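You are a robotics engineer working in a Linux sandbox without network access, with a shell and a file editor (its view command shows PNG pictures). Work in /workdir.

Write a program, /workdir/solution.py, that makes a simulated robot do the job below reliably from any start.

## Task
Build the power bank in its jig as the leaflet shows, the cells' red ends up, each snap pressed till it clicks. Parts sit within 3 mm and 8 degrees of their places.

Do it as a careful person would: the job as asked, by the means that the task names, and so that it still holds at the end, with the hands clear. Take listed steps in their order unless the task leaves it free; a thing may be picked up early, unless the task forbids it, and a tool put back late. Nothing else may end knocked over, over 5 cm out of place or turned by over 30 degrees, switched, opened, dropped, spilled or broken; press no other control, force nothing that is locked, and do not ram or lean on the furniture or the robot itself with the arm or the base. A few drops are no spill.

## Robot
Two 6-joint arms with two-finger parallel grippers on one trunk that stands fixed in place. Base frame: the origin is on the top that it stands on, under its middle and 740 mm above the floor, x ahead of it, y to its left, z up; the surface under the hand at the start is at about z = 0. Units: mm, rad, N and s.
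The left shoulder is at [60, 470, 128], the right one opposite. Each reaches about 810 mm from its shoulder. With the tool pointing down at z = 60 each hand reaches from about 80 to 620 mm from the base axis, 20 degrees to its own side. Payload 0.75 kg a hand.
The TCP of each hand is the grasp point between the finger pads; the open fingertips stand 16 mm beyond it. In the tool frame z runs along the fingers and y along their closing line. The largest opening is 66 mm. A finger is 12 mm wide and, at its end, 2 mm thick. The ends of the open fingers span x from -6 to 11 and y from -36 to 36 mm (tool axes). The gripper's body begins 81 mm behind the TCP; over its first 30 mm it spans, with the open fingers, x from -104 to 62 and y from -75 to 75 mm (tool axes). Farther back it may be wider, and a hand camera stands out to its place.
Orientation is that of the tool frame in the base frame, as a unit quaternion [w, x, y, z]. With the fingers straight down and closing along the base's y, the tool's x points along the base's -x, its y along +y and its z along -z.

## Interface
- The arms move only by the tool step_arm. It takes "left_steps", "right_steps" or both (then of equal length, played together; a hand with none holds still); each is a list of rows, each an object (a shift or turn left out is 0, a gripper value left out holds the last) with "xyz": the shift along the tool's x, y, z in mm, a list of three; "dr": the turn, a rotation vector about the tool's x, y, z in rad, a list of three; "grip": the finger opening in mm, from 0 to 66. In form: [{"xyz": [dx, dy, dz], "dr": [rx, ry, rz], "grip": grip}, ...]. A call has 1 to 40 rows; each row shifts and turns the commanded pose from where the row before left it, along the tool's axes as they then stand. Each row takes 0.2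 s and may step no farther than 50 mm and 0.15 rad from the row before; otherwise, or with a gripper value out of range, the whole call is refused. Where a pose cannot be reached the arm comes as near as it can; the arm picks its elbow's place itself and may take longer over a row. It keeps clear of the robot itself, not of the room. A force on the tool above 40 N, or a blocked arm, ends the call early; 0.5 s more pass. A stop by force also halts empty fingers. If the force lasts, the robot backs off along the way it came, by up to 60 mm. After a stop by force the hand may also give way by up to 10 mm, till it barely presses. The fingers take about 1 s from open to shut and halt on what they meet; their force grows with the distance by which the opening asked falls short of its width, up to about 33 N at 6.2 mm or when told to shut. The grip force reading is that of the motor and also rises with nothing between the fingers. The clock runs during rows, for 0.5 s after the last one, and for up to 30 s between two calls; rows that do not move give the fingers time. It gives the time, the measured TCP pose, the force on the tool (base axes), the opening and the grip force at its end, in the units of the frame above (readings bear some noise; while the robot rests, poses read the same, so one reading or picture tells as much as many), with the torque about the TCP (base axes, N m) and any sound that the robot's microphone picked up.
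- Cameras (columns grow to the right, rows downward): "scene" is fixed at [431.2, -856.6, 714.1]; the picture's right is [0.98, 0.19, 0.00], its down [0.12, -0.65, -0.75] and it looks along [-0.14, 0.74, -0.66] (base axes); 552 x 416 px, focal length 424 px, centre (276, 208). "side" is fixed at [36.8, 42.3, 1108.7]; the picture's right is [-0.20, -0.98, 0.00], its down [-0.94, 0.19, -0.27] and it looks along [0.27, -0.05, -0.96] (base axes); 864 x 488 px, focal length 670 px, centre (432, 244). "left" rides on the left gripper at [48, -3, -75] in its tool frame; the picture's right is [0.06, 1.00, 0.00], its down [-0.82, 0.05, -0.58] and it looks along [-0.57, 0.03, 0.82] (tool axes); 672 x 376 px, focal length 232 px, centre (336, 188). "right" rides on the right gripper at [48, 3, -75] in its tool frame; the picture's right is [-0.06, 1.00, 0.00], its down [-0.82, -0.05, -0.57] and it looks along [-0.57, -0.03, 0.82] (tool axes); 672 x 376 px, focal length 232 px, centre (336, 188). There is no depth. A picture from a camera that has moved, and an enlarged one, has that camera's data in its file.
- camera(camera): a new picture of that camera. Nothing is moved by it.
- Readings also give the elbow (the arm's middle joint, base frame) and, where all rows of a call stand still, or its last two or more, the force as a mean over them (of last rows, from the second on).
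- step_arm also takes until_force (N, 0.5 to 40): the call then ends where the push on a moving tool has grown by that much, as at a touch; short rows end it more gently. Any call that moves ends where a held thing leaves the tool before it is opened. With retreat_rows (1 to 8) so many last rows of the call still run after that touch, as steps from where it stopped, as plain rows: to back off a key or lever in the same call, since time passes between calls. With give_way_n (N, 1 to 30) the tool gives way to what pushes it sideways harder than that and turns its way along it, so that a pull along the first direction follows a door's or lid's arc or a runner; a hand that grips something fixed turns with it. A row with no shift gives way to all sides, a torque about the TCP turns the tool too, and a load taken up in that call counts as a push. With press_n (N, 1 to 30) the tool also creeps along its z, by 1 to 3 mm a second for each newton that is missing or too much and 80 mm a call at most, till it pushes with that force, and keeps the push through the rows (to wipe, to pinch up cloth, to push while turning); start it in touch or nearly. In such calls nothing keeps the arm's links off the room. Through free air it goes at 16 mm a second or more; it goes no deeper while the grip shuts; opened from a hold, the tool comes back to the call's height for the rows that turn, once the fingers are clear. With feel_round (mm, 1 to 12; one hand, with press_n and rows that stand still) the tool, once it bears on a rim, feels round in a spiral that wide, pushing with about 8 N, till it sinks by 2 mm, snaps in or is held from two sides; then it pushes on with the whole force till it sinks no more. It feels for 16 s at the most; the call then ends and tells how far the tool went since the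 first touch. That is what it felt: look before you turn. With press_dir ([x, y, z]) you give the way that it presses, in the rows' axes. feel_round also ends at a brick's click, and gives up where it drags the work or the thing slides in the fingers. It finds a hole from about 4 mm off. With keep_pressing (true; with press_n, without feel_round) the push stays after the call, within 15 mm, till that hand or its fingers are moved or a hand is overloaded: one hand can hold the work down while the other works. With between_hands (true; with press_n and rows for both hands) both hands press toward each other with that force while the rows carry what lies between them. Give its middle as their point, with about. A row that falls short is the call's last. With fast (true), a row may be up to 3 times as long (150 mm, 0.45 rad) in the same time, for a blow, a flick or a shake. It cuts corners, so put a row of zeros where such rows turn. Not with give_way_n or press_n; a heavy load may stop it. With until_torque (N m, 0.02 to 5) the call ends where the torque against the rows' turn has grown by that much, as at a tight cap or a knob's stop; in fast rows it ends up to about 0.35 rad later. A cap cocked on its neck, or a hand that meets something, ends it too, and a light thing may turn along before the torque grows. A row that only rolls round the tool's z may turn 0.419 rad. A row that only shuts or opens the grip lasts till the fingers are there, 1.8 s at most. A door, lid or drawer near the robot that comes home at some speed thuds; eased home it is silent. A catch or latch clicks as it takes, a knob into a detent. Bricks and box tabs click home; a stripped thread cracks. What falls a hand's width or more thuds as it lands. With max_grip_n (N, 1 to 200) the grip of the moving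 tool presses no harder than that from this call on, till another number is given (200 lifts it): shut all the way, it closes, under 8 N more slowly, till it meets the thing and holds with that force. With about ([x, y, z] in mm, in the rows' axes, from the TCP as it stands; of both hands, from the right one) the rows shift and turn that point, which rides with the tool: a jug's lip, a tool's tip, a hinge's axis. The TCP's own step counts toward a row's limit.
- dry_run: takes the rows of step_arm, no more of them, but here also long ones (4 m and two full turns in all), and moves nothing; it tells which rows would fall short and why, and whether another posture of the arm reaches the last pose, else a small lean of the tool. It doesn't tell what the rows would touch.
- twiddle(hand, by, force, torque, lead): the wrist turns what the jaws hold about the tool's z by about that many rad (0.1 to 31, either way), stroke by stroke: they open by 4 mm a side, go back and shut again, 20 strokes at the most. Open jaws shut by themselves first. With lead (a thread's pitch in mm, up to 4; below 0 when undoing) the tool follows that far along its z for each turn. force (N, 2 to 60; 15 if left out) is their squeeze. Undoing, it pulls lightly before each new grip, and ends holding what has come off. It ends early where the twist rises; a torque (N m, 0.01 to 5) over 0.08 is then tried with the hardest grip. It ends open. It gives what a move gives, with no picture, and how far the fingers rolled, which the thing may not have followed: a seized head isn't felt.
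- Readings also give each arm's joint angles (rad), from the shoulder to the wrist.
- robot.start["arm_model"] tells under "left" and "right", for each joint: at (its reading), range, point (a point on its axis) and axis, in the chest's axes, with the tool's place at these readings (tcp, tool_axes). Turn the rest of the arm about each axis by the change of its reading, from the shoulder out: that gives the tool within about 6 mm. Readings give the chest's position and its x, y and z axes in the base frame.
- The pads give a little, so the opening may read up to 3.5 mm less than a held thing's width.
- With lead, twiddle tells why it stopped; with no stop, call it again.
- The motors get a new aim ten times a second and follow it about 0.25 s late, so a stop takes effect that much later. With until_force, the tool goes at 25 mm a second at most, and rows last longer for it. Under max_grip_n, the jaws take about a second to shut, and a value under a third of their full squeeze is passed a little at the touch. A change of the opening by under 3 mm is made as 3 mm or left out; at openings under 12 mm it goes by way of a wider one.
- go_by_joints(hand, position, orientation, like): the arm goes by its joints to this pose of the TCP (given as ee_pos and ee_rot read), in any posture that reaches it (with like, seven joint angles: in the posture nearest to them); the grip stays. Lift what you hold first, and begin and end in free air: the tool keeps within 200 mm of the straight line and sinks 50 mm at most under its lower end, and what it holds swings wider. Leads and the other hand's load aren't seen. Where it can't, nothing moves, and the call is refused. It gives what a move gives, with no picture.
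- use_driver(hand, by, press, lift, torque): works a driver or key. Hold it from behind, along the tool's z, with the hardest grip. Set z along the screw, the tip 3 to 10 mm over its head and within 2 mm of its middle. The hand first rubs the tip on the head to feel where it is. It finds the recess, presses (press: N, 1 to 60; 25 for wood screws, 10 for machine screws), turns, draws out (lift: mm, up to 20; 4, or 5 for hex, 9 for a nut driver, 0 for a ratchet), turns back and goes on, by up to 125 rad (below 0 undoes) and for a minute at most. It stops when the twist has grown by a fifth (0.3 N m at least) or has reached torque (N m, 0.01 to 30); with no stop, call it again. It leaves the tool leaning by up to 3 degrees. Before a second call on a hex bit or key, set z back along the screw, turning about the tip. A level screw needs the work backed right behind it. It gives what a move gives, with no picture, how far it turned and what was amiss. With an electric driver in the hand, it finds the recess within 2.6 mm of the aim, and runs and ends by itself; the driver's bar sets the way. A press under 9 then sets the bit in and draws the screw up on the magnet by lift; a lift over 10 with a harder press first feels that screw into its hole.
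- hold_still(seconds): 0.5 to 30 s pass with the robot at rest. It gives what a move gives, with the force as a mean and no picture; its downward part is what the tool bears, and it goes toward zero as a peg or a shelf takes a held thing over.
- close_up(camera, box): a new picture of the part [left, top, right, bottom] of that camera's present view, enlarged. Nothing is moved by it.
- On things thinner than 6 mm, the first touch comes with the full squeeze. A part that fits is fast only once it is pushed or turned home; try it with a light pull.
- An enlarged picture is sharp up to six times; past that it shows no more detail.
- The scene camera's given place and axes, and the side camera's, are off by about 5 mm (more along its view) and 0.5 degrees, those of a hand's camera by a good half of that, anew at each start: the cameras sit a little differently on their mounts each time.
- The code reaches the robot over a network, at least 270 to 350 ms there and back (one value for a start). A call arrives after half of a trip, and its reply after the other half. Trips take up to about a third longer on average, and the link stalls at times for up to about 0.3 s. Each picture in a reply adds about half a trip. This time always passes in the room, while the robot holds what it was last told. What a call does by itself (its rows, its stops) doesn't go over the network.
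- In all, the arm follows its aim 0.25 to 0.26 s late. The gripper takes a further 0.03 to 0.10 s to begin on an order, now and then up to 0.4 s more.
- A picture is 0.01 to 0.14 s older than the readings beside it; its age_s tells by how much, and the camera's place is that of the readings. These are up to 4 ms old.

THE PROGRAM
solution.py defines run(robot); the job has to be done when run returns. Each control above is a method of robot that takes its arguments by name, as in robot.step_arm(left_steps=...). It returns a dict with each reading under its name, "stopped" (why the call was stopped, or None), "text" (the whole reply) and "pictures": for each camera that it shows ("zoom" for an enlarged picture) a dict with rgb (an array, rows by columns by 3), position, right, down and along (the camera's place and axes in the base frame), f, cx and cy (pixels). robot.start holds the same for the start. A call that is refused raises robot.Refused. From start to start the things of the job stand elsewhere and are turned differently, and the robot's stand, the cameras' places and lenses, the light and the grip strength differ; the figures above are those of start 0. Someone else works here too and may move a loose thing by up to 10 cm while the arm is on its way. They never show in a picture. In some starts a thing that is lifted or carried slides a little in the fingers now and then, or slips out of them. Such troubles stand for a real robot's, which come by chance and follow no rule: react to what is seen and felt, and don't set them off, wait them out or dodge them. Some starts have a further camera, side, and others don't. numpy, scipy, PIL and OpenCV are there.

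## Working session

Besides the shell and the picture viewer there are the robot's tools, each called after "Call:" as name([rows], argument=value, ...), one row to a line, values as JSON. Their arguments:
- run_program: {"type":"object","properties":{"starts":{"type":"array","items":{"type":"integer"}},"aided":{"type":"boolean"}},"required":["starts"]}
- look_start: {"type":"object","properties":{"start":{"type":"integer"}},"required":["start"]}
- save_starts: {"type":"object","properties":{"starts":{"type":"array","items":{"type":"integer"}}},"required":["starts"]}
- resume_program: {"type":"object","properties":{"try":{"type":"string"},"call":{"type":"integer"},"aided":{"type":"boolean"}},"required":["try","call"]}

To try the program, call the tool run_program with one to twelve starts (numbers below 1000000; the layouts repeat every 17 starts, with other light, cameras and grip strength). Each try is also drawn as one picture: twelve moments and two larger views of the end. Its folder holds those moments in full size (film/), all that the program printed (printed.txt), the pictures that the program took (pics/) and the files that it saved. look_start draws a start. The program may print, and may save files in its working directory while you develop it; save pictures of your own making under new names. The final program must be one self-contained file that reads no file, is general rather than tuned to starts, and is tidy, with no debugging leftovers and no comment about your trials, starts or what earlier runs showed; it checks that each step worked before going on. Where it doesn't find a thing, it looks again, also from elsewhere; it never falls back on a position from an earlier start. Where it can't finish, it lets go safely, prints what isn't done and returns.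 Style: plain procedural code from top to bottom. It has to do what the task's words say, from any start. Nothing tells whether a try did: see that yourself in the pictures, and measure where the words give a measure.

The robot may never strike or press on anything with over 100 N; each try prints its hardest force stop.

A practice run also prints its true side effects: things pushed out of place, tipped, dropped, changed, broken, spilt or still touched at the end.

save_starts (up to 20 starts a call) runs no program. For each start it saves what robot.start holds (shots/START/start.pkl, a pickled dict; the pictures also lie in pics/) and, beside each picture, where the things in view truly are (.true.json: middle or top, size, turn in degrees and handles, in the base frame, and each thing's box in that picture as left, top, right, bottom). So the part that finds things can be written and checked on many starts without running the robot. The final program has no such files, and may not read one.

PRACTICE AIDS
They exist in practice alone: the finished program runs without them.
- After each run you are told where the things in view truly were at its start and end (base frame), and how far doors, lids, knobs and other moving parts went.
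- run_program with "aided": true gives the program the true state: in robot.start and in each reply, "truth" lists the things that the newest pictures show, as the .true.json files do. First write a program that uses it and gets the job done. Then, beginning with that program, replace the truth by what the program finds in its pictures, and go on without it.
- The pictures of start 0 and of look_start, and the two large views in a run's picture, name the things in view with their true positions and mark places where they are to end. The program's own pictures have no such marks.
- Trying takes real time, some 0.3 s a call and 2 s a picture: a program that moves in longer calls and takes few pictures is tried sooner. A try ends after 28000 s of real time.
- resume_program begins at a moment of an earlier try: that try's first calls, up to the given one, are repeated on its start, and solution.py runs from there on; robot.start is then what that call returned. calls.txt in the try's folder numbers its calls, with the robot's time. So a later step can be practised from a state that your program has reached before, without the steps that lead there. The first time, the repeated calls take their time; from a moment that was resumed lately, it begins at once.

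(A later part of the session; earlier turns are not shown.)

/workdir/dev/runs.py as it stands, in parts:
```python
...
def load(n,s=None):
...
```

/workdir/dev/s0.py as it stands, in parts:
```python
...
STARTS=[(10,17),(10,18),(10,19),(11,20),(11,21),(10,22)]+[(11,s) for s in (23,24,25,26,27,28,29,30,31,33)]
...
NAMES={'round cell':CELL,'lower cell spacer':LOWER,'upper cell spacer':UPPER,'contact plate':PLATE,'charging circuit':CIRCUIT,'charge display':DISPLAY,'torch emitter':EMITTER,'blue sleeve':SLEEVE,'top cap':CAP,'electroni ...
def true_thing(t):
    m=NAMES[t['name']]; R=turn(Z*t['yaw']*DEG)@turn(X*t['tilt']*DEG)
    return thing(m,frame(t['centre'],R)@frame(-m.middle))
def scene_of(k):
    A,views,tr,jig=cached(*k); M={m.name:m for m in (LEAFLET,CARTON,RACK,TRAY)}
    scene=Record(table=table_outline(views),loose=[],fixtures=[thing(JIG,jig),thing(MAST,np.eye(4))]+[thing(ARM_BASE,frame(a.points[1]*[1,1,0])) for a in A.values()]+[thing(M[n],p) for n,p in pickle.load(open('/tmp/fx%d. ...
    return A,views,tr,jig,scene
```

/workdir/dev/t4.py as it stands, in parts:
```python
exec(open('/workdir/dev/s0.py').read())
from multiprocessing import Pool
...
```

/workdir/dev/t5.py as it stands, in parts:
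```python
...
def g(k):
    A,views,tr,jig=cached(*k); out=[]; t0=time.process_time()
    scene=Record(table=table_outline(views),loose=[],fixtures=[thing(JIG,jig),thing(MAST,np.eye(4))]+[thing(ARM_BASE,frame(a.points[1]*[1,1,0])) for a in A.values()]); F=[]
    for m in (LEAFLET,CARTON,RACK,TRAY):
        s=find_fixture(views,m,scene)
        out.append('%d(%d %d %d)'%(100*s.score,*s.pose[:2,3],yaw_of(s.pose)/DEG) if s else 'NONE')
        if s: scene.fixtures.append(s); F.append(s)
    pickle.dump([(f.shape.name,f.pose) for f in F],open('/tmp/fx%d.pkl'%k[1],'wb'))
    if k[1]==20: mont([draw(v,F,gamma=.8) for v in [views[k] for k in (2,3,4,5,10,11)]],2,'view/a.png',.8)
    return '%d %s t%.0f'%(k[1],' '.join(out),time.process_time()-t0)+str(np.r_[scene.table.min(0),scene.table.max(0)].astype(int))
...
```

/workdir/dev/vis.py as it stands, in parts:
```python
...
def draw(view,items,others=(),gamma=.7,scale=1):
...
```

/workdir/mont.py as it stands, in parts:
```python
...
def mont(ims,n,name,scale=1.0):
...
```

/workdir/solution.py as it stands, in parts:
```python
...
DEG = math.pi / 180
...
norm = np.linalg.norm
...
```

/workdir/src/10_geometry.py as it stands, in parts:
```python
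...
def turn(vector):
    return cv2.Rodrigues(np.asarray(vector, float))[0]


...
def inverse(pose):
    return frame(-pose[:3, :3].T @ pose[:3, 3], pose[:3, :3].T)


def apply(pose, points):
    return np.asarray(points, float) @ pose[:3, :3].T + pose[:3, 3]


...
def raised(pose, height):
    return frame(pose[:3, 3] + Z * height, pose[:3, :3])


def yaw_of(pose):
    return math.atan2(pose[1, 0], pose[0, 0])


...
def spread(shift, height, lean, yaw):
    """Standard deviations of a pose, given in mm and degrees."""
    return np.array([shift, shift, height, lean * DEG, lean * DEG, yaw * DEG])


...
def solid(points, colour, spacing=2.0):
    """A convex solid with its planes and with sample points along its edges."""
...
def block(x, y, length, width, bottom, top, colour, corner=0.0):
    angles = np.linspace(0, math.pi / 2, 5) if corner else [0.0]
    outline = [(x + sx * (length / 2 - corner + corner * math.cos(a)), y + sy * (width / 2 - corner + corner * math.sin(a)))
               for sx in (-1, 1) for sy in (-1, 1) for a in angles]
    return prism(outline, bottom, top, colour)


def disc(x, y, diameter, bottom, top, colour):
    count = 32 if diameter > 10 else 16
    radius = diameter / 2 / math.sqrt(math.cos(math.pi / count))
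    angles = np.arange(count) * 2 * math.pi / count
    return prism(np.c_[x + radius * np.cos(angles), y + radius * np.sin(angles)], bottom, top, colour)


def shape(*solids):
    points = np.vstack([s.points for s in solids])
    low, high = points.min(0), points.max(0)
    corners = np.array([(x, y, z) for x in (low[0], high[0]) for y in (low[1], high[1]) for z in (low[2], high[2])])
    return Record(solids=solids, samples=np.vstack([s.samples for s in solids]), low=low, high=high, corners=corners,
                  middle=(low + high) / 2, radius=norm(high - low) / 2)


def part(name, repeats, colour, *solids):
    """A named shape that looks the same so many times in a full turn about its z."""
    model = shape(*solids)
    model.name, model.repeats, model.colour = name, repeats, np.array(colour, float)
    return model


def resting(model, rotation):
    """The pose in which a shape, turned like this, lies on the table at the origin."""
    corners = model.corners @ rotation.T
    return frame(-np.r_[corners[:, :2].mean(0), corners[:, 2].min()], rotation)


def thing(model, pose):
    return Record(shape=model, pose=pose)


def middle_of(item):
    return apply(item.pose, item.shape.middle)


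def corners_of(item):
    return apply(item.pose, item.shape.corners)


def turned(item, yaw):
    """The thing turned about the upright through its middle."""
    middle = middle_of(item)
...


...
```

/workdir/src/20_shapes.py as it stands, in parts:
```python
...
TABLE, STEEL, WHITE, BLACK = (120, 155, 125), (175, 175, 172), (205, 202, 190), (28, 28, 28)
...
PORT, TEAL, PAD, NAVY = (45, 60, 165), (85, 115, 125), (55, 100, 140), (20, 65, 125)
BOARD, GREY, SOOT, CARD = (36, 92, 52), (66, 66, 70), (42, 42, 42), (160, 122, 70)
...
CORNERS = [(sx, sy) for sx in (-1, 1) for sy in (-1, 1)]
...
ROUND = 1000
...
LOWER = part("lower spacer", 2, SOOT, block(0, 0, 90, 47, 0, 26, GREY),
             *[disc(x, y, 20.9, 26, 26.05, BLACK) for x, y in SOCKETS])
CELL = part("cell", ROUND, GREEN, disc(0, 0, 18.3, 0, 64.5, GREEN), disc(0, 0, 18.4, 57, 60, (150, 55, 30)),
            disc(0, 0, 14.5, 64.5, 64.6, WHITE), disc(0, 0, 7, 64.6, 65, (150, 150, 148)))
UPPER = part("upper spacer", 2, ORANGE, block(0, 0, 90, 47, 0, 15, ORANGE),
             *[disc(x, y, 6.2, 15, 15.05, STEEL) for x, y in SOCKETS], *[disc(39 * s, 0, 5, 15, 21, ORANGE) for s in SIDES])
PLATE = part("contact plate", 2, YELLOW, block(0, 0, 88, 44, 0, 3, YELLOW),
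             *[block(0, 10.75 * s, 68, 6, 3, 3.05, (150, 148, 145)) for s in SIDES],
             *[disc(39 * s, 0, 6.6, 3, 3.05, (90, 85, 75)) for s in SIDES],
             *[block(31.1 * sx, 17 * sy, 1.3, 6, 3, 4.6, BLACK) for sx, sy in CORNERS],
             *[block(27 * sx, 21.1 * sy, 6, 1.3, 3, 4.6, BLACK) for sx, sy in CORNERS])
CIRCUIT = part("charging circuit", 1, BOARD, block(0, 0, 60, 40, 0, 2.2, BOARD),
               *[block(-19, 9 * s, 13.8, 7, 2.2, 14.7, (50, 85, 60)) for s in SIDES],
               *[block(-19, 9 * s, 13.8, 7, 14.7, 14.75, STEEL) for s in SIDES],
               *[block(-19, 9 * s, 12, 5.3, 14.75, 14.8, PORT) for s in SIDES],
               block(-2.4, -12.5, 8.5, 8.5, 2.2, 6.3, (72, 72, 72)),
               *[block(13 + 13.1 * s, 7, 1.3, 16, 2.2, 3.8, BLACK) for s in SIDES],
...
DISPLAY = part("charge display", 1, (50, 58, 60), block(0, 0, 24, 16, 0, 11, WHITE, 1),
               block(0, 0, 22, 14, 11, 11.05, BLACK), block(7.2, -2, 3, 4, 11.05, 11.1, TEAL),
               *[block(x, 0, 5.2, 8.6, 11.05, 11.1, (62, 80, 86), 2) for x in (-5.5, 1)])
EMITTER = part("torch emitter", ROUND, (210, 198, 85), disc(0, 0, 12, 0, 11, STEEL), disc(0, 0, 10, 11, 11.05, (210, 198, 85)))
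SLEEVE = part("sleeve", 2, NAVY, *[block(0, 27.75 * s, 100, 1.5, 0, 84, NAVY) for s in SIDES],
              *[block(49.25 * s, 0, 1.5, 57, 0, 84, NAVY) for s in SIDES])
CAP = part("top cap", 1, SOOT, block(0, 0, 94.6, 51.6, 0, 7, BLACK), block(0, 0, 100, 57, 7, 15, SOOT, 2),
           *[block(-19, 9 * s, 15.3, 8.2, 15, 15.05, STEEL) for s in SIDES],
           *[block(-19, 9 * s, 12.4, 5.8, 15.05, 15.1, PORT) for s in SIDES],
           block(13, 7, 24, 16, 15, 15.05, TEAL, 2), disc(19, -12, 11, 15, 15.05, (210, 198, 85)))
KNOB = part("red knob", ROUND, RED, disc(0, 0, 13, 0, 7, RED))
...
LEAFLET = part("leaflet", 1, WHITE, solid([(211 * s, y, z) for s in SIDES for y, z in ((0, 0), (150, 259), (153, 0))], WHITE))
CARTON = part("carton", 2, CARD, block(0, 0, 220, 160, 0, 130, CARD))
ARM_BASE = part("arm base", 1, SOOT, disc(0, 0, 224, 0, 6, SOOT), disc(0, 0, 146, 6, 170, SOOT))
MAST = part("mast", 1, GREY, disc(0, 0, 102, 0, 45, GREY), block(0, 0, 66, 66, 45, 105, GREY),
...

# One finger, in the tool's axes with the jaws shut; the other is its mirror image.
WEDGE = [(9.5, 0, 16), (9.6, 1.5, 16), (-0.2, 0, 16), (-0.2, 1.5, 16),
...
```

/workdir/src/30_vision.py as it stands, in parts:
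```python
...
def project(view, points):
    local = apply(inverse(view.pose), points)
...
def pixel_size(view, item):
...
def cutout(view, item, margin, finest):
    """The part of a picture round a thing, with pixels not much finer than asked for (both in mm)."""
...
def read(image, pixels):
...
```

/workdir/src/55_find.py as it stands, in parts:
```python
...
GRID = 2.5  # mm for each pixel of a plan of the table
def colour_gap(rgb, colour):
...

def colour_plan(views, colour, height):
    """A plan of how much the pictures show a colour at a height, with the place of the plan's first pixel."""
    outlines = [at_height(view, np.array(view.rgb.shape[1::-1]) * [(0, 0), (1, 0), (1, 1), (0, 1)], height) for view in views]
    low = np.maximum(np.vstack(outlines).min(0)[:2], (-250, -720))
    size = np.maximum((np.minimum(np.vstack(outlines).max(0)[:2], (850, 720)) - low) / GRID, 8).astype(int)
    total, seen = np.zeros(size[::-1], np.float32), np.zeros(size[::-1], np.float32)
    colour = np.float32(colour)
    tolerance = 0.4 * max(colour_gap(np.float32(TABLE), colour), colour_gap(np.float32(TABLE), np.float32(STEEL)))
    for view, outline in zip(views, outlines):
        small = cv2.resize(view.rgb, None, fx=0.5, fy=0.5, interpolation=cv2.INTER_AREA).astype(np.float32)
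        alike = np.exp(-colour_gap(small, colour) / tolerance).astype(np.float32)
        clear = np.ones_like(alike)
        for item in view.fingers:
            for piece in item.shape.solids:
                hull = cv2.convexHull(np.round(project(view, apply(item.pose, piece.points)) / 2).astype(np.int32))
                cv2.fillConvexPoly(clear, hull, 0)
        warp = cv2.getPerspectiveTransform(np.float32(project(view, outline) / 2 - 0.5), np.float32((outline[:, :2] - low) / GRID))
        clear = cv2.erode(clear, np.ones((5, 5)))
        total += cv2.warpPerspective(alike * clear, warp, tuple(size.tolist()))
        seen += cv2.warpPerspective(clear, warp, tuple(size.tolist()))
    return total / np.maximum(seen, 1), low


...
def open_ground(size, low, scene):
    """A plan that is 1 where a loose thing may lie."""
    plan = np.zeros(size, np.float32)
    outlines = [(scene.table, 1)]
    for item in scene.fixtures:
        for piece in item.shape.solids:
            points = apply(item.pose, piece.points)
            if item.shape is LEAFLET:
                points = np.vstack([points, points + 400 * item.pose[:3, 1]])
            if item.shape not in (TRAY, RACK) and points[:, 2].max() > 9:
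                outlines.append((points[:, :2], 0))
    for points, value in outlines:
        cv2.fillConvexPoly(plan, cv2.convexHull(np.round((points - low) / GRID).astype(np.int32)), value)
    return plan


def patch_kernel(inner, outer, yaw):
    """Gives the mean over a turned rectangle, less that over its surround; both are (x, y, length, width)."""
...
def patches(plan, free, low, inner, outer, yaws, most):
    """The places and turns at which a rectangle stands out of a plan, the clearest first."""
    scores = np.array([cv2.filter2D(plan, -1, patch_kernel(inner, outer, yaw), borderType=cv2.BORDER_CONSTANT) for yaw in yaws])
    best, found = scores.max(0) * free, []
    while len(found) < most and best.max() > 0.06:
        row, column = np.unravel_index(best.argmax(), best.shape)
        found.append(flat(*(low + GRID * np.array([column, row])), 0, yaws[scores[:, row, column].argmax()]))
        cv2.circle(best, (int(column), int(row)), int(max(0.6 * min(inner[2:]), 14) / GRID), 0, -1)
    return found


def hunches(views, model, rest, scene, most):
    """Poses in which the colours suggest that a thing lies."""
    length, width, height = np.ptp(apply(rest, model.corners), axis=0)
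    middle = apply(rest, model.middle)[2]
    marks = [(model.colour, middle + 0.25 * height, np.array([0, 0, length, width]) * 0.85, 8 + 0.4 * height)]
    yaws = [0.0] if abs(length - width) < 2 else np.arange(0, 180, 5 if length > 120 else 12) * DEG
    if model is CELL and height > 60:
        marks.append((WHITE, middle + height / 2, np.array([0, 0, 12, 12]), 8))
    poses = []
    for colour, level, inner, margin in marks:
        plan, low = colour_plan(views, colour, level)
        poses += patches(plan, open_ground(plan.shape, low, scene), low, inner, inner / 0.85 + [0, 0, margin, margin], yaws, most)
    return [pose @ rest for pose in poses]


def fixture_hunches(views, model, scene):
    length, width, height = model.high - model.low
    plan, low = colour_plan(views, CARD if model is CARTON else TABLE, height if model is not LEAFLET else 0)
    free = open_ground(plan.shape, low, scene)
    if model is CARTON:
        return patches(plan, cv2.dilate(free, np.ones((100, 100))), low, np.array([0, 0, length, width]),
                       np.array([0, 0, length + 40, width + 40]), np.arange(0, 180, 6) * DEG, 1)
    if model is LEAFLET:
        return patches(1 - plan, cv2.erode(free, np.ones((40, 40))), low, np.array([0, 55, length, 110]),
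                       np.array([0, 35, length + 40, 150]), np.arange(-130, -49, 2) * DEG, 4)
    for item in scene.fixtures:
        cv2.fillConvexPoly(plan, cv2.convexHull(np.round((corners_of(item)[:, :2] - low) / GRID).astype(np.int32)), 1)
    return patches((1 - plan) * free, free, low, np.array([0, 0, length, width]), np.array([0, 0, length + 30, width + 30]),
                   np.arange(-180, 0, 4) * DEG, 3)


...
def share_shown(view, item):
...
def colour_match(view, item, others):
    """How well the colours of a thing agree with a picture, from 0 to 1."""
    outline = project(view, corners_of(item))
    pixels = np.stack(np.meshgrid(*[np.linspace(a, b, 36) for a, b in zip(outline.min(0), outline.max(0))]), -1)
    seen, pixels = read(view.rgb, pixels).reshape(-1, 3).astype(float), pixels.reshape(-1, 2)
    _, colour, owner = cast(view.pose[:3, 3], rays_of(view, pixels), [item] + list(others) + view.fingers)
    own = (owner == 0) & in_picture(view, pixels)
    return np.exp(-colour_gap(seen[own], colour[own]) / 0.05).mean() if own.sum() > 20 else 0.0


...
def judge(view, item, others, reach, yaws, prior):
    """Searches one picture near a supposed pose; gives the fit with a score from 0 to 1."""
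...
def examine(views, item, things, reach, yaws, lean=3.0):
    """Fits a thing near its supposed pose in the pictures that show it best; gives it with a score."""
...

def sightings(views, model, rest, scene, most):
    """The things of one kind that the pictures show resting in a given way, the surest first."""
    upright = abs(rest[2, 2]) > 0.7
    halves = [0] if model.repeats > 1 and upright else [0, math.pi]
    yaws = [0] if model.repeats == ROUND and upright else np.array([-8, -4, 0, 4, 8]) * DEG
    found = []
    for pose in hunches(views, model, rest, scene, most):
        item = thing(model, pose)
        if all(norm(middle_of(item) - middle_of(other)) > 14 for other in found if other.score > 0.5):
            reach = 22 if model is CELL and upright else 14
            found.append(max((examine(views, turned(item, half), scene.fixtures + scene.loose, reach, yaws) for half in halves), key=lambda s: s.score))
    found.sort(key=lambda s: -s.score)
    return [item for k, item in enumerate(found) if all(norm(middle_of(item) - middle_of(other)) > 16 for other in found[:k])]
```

```bash
cd /workdir && cat > dev/t6.py <<'E'
exec(open('/workdir/dev/s0.py').read())
ims=[]
for k in STARTS[:8]:
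    A,views,tr,jig,scene=scene_of(k); o=[]
    for name,model in NAMES.items():
        if model not in (LOWER,CAP,EMITTER,CIRCUIT,SLEEVE,DISPLAY): continue
        rest=resting(model,turn(X*math.pi/2) if model is SLEEVE else np.eye(3))
        if model in(PLATE,DISPLAY,EMITTER): rest=raised(rest,12)
        H=hunches(views,model,rest,scene,12); t=[t for t in tr if t['name']==name][0]
        d=[norm((apply(h,model.middle)-t['centre'])[:2]) for h in H]; i=int(np.argmin(d))
        o.append('%s #%d d%d y%d'%(name[-5:],i,d[i],(yaw_of(H[i])/DEG-t['yaw']+90)%180-90))
        if k[1]==17 and model is CAP: print([h[:2,3].astype(int).tolist() for h in H])
        if model in(EMITTER,CIRCUIT,SLEEVE) and k[1] in(17,22,23):
            it=true_thing(t)
            for v in sorted(views,key=lambda v:-share_shown(v,it)**2/pixel_size(v,it))[:3]:
                c=cutout(v,it,10,.1); ims.append(cv2.resize(c.rgb.astype(np.uint8),(130,130)))
    print(k[1],' | '.join(o))
mont(ims,9,'view/a.png',1)
E
python3 dev/t6.py
```

```text
[[45, 382], [70, 395], [445, 102], [422, -27], [-40, -420], [-95, -170], [427, 125], [420, -70], [17, 375], [-7, -397], [22, -380], [400, 115]]
17 pacer #4 d11 y2 | rcuit #6 d16 y5 | splay #1 d3 y0 | itter #10 d4 y84 | leeve #0 d9 y86 | p cap #3 d22 y-59
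18 pacer #4 d11 y-42 | rcuit #0 d6 y-20 | splay #0 d1 y5 | itter #10 d56 y89 | leeve #0 d13 y-90 | p cap #2 d9 y-1
19 pacer #8 d8 y8 | rcuit #3 d2 y-10 | splay #2 d7 y10 | itter #9 d53 y58 | leeve #0 d16 y89 | p cap #10 d27 y46
20 pacer #6 d108 y-80 | rcuit #0 d12 y-5 | splay #10 d4 y-6 | itter #10 d57 y-90 | leeve #0 d17 y89 | p cap #4 d20 y-55
21 pacer #3 d11 y0 | rcuit #0 d5 y-16 | splay #0 d5 y2 | itter #10 d55 y86 | leeve #1 d19 y-90 | p cap #6 d8 y1
22 pacer #7 d11 y3 | rcuit #3 d14 y-87 | splay #0 d8 y-16 | itter #8 d8 y-64 | leeve #0 d20 y-88 | p cap #7 d13 y-58
23 pacer #8 d12 y-6 | rcuit #10 d252 y-28 | splay #0 d1 y-3 | itter #10 d60 y81 | leeve #0 d19 y86 | p cap #3 d20 y-51
24 pacer #10 d289 y-75 | rcuit #0 d4 y-76 | splay #9 d2 y6 | itter #11 d50 y-90 | leeve #0 d13 y-87 | p cap #11 d25 y82
```

View /workdir/view/a.png

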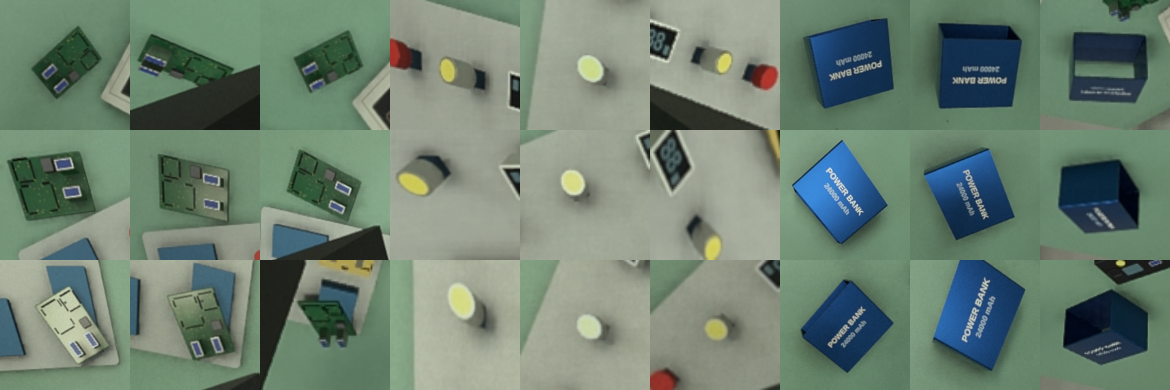

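```bash
cd /workdir && cat > dev/t6.py <<'E'
exec(open('/workdir/dev/s0.py').read())
A,views,tr,jig,scene=scene_of(STARTS[0]); ims=[]
for col,h in ((SOOT,11),(BOARD,5),(NAVY,57),(EMITTER.colour,23)):
    plan,low=colour_plan(views,col,h); ims.append(np.repeat((plan*255).astype(np.uint8)[...,None],3,2))
    if col is SOOT:
        k=patch_kernel(np.array([0,0,85,48]),np.array([0,0,114,71]),1.5); print(k.shape,k.max(),k.min())
        sc=cv2.filter2D(plan,-1,k); print([sc[int((y-low[1])/GRID),int((430-low[0])/GRID)].round(2) for y in range(-80,-20,8)])
mont([i.transpose(1,0,2)[::-1,::-1] for i in ims],2,'view/a.png',1)
E
python3 dev/t6.py
```

```text
(55, 55) 0.0015360983 -0.0010869565
[np.float32(0.27), np.float32(0.31), np.float32(0.32), np.float32(0.34), np.float32(0.34), np.float32(0.34), np.float32(0.32), np.float32(0.31)]
```

View /workdir/view/a.png

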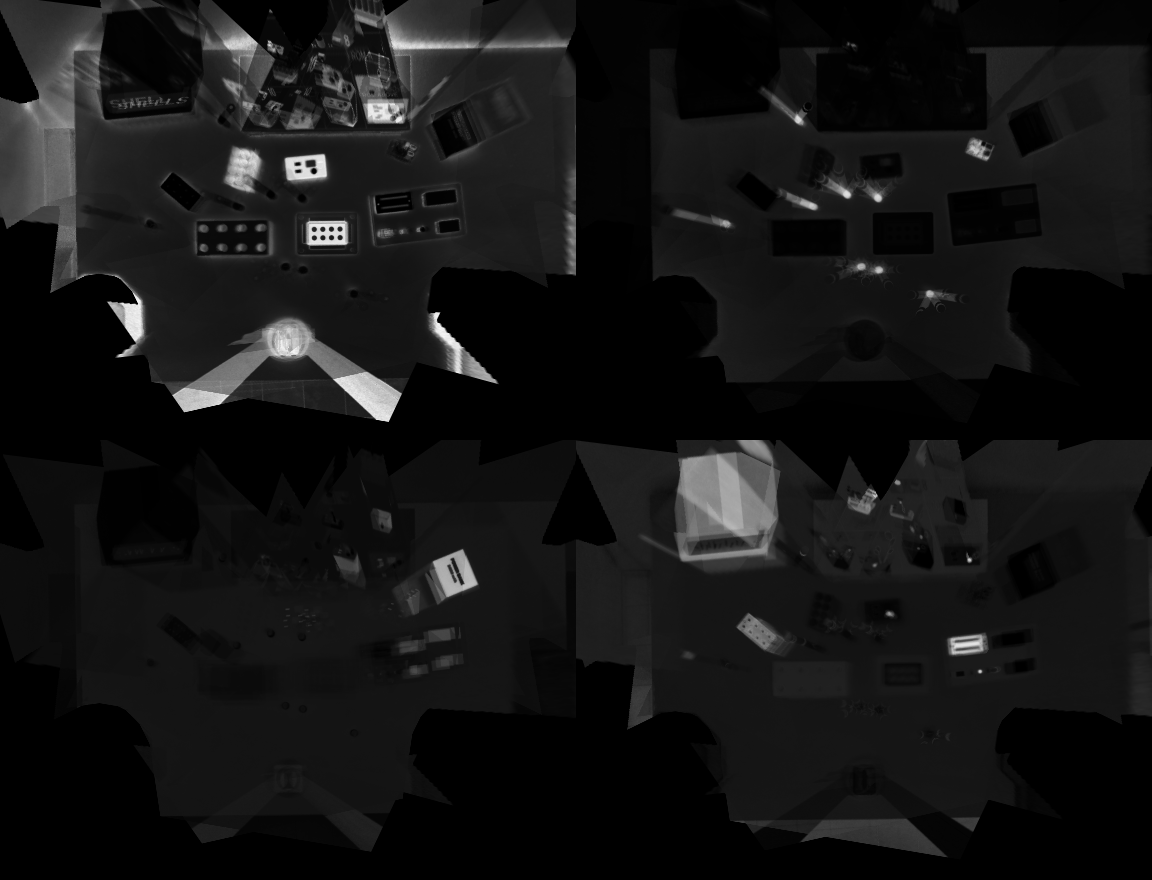

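```bash
cd /workdir && python3 - <<'E'
p='src/55_find.py'; s=open(p).read()
s=s.replace('''    for item in scene.fixtures:
        for piece in item.shape.solids:
            points = apply(item.pose, piece.points)
            if item.shape is LEAFLET:''','''    outlines += [(corners_of(item)[:, :2], 0) for item in scene.loose]
    for item in scene.fixtures:
        for piece in item.shape.solids:
            points = apply(item.pose, piece.points)
            if item.shape is LEAFLET:''')
a=s.index('def hunches'); b=s.index('def fixture_hunches')
s=s[:a]+'''def hunches(views, model, rest, scene, most):
    """Poses in which the colours suggest that a thing lies."""
    length, width, height = np.ptp(apply(rest, model.corners), axis=0)
    middle = apply(rest, model.middle)[2]
    marks = [(model.colour, middle + (0 if model is CELL else 0.35 * height), np.array([0, 0, length, width]))]
    yaws = [0.0] if abs(length - width) < 2 else np.arange(0, 180 if model.repeats > 1 else 360, 10) * DEG
    if model is CELL and height > 60:
        marks.append((WHITE, middle + height / 2, np.array([0, 0, 13, 13])))
    if model is CIRCUIT:
        marks.append((PORT, middle + height / 2, np.array([-19, 0, 13, 25])))
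    poses = []
    for colour, level, inner in marks:
        plan, low = colour_plan(views, colour, level)
        free = open_ground(plan.shape, low, scene)
        poses.append(patches(plan * free, free, low, inner, inner + [0, 0, 20, 20], yaws, most))
    return [found[k] @ rest for k in range(most) for found in poses if k < len(found)]


'''+s[b:]
s=s.replace("best.max() > 0.06","best.max() > 0.04")
s=s.replace("int(max(0.6 * min(inner[2:]), 14) / GRID)","int(max(0.8 * min(inner[2:]), 16) / GRID)")
s=s.replace('''    return np.exp(-colour_gap(seen[own], colour[own]) / 0.05).mean() if own.sum() > 20 else 0.0''','''    if own.sum() < 20:
        return 0.0
    glares = (0, 0.15, 0.35, 0.6) if item.shape in (CIRCUIT, EMITTER) else (0,)
    shades = (0.5, 1, 1.8) if item.shape is SLEEVE else (1,)
    gaps = [colour_gap(seen[own], shade * colour[own] * (1 - glare) + 235 * glare) for glare in glares for shade in shades]
    return np.exp(-np.min(gaps, axis=0) / 0.05).mean()''')
a=s.index('def sightings')
s=s[:a]+'''def sightings(views, model, rest, scene, most, wanted):
    """The things of one kind that the pictures show resting in a given way, the surest first."""
    upright = abs(rest[2, 2]) > 0.7
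    quarters = range(2) if model is SLEEVE else [0] if model.repeats > 1 and upright else [0, 2]
    yaws = [0] if model.repeats == ROUND and upright else np.array([-18, -12, -6, 0, 6, 12, 18]) * DEG
    found = []
    for pose in hunches(views, model, rest, scene, most):
        item = thing(model, pose)
        sure = [other for other in found if other.score > 0.5]
        if len(sure) < wanted and all(norm(middle_of(item) - middle_of(other)) > 14 for other in sure):
            reach = 25 if model in (CELL, SLEEVE) else 15
            tries = [examine(views, turned(item, k * math.pi / 2), scene.fixtures + scene.loose, reach, yaws) for k in quarters]
            best = max(tries, key=lambda s: s.score)
            found = sorted(found + [best], key=lambda s: -s.score)
            found = [a for k, a in enumerate(found) if all(norm(middle_of(a) - middle_of(b)) > 16 for b in found[:k])]
    return found
'''
open(p,'w').write(s)
E
cat > dev/t4.py <<'E'
exec(open('/workdir/dev/s0.py').read())
from multiprocessing import Pool
RN={m:n for n,m in NAMES.items()}
def g(k):
    A,views,tr,jig,scene=scene_of(k); out=[]; t0=time.process_time()
    for model in (SLEEVE,UPPER,PLATE,CELL,LOWER,CAP,CIRCUIT,DISPLAY,EMITTER,KNOB):
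        rest=resting(model,turn(X*math.pi/2) if model is SLEEVE else np.eye(3)); n=8 if model is CELL else 1
        if model in(PLATE,DISPLAY,EMITTER,KNOB): rest=raised(rest,12)
        S=sightings(views,model,rest,scene,12 if model is CELL else 6,n); scene.loose+=[s for s in S[:n] if s.score>.35]
        T=[t for t in tr if t['name']==RN.get(model) and (model is not CELL or t['tilt']<5)]; used=set(); o=[]
        for t in T:
            d=[norm((middle_of(s)-t['centre'])) for s in S]
            if d and min(d)<14: i=int(np.argmin(d)); used.add(i); o.append('%d'%(100*S[i].score)+('!' if model.repeats==1 and abs((yaw_of(S[i].pose)/DEG-t['yaw']+180)%360-180)>20 or model is SLEEVE and abs((yaw_of(S[i].pose)/DEG-t['yaw']+90)%180-90)>20 else ''))
            else: o.append('MISS')
        bad=[S[i].score for i in range(len(S)) if i not in used]
        out.append((min(o) if len(o)>1 and 'MISS' not in o else ','.join(o))+'[%d]'%(100*max(bad+[0])))
    pickle.dump([(f.shape.name,f.pose) for f in scene.loose],open('/tmp/lo%d.pkl'%k[1],'wb'))
    return '%d %s t%.0f'%(k[1],' '.join(out),time.process_time()-t0)
with Pool(2) as p: print('\n'.join(p.map(g,STARTS)))
E
export OPENBLAS_NUM_THREADS=1; python3 dev/t4.py
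```

```text
17 66[0] 73[0] 64[0] 51[0] 88[12] 78[0] 76[0] MISS[40] 77[32] [64] t8
18 62[0] 74[0] 60[0] 53[0] 81[0] 89[0] 77[0] 72[17] 73[5] [49] t9
19 78[0] 83[0] 57[0] 61[22] 85[19] 87[49] 76[30] MISS[34] 69[30] [42] t10
20 64[0] 57[0] 59[0] 48[11] MISS[27] 86[0] 87[0] MISS[0] MISS[24] [49] t9
21 71[0] 70[0] 60[0] 53[4] 87[32] 90[44] 81[0] MISS[49] MISS[21] [40] t11
22 65[0] 78[0] 54[0] 55[0] 90[29] 86[26] 80[0] MISS[55] 69[0] [51] t9
23 73[0] 80[0] 60[0] 49[24] 88[17] 78[0] 70[13] 73[37] MISS[22] [54] t11
24 67[0] 79[0] 62[0] 56[0] 78[29] 91[0] 84[0] MISS[0] MISS[28] [57] t7
25 69[0] 65[0] 62[0] 56[0] 84[0] 78[0] 85[0] 85[23] [73] [43] t9
26 67[0] 73[0] 54[0] 50[64] 81[0] 88[0] 80[0] MISS[38] 76[23] [39] t11
27 69[0] 82[0] 61[0] 49[27] 87[29] 89[0] 83[0] MISS[47] MISS[20] [46] t10
28 67[0] 82[0] 64[0] 56[0] 82[30] 79[0] 79[0] 82[39] 69[22] [51] t8
29 60[0] 78[0] 62[0] 49[23] 80[15] 77[22] 77[0] MISS[28] 68[0] [35] t9
30 68[0] 78[0] 59[0] 50[21] 88[0] 85[0] 75[0] 75[14] 69[22] [36] t9
31 67[0] 83[0] 59[0] 51[0] MISS[30] 88[0] 81[0] MISS[0] MISS[34] [55] t8
33 72[0] 87[0] 60[0] 58[0] 81[25] 86[20] 83[0] MISS[51] 74[0] [59] t9
```

```bash
cd /workdir && python3 - <<'E'
p='src/55_find.py'; s=open(p).read()
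s=s.replace("def colour_plan(views, colour, height):","def colour_plan(views, colour, height, ignored=()):")
s=s.replace('''        for item in view.fingers:
            for piece in item.shape.solids:
                hull = cv2.convexHull(np.round(project(view, apply(item.pose, piece.points)) / 2).astype(np.int32))
                cv2.fillConvexPoly(clear, hull, 0)
''','''        for points in [apply(item.pose, piece.points) for item in view.fingers + list(ignored) for piece in item.shape.solids]:
            if apply(inverse(view.pose), points)[:, 2].min() > 5:
                cv2.fillConvexPoly(clear, cv2.convexHull(np.round(project(view, points) / 2).astype(np.int32)), 0)
''')
s=s.replace('''        plan, low = colour_plan(views, colour, level)
        free''','''        plan, low = colour_plan(views, colour, level, [item for item in scene.fixtures if item.shape in (MAST, ARM_BASE)])
        free''')
s=s.replace('''    if model is CIRCUIT:
''','''    if model is EMITTER:
        marks.append(((232, 232, 165), middle + height / 2, np.array([0, 0, 10, 10])))
    if model is CIRCUIT:
''')
open(p,'w').write(s)
p='src/20_shapes.py'; s=open(p).read()
a=s.index('ARM_BASE = '); b=s.index('# One finger')
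s=s[:a]+'''ARM_BASE = part("arm base", 1, SOOT, disc(0, 0, 236, 0, 6, SOOT), disc(0, 0, 160, 6, 90, SOOT), disc(0, 0, 170, 90, 170, SOOT))
MAST = part("mast", 1, GREY, disc(0, 0, 104, 0, 45, GREY), block(0, 0, 70, 70, 45, 105, GREY),
            *[solid([(36 - 0.364 * z + 26 * sx, 26 * sy, z) for z in (low, low + 70) for sx, sy in CORNERS], GREY, 20)
              for low in range(100, 600, 70)])

'''+s[b:]
open(p,'w').write(s)
E
export OPENBLAS_NUM_THREADS=1; python3 dev/t4.py | cut -d' ' -f1,5-
cat > dev/t6.py <<'E'
exec(open('/workdir/dev/s0.py').read())
ims=[]
for k in STARTS[:6]:
    A,views,tr,jig,scene=scene_of(k); it=thing(SLEEVE,[p for n,p in pickle.load(open('/tmp/lo%d.pkl'%k[1],'rb')) if n=='sleeve'][0])
    v=sorted(views,key=lambda v:-share_shown(v,it)**2/pixel_size(v,it))[0]; it.pose=judge(v,it,[],8,[0],spread(5,5,2,3)).pose
    g=np.stack(np.meshgrid(np.arange(-50,50,.5),np.arange(84,0,-.5)),-1); P=np.dstack([g[...,0],np.full(g.shape[:2],28.5),g[...,1]])
    ims.append(read(v.rgb,project(v,apply(it.pose,P))))
A,views,tr,jig,scene=scene_of((11,20))
mont([np.vstack([np.hstack(ims[:3]),np.hstack(ims[3:])]),draw(views[0],scene.fixtures[1:4]),draw(views[7],scene.fixtures[1:4]),draw(views[1],scene.fixtures[1:4])],2,'view/a.png',.9)
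E
python3 dev/t6.py
```

```text
17 51[0] 88[0] 78[0] 76[0] 81[22] 77[19] [64] t8
18 53[0] 81[0] 89[0] 77[0] 72[0] 73[5] [49] t9
19 61[22] 85[0] 87[0] 76[30] 75[37] 69[30] [42] t11
20 48[11] 84[0] 86[0] 87[0] 84[18] 69[0] [49] t10
21 53[4] 87[0] 90[0] 81[0] 79[49] 71[20] [40] t10
22 55[0] 90[0] 86[0] 80[0] MISS[55] 69[0] [51] t8
23 49[24] 88[0] 78[0] 70[13] 73[37] 68[10] [54] t11
24 56[0] 78[25] 90[0] 84[0] 86[0] 70[28] [57] t8
25 56[0] 84[0] 78[0] 85[0] 85[0] [73] [43] t9
26 50[64] 81[0] 88[0] 80[0] 84[32] 76[23] [39] t12
27 49[27] 87[0] 89[0] 83[0] 78[47] 61[20] [46] t11
28 56[0] 82[0] 79[0] 79[0] 82[0] 69[22] [51] t8
29 49[23] 80[0] 77[0] 77[0] 84[16] 68[0] [35] t9
30 50[21] 88[0] 85[0] 75[0] 75[0] 69[7] [36] t10
31 51[0] 79[0] 88[0] 81[0] 75[0] 78[0] [55] t9
33 58[0] 81[0] 86[0] 83[0] MISS[51] 74[0] [59] t9
```

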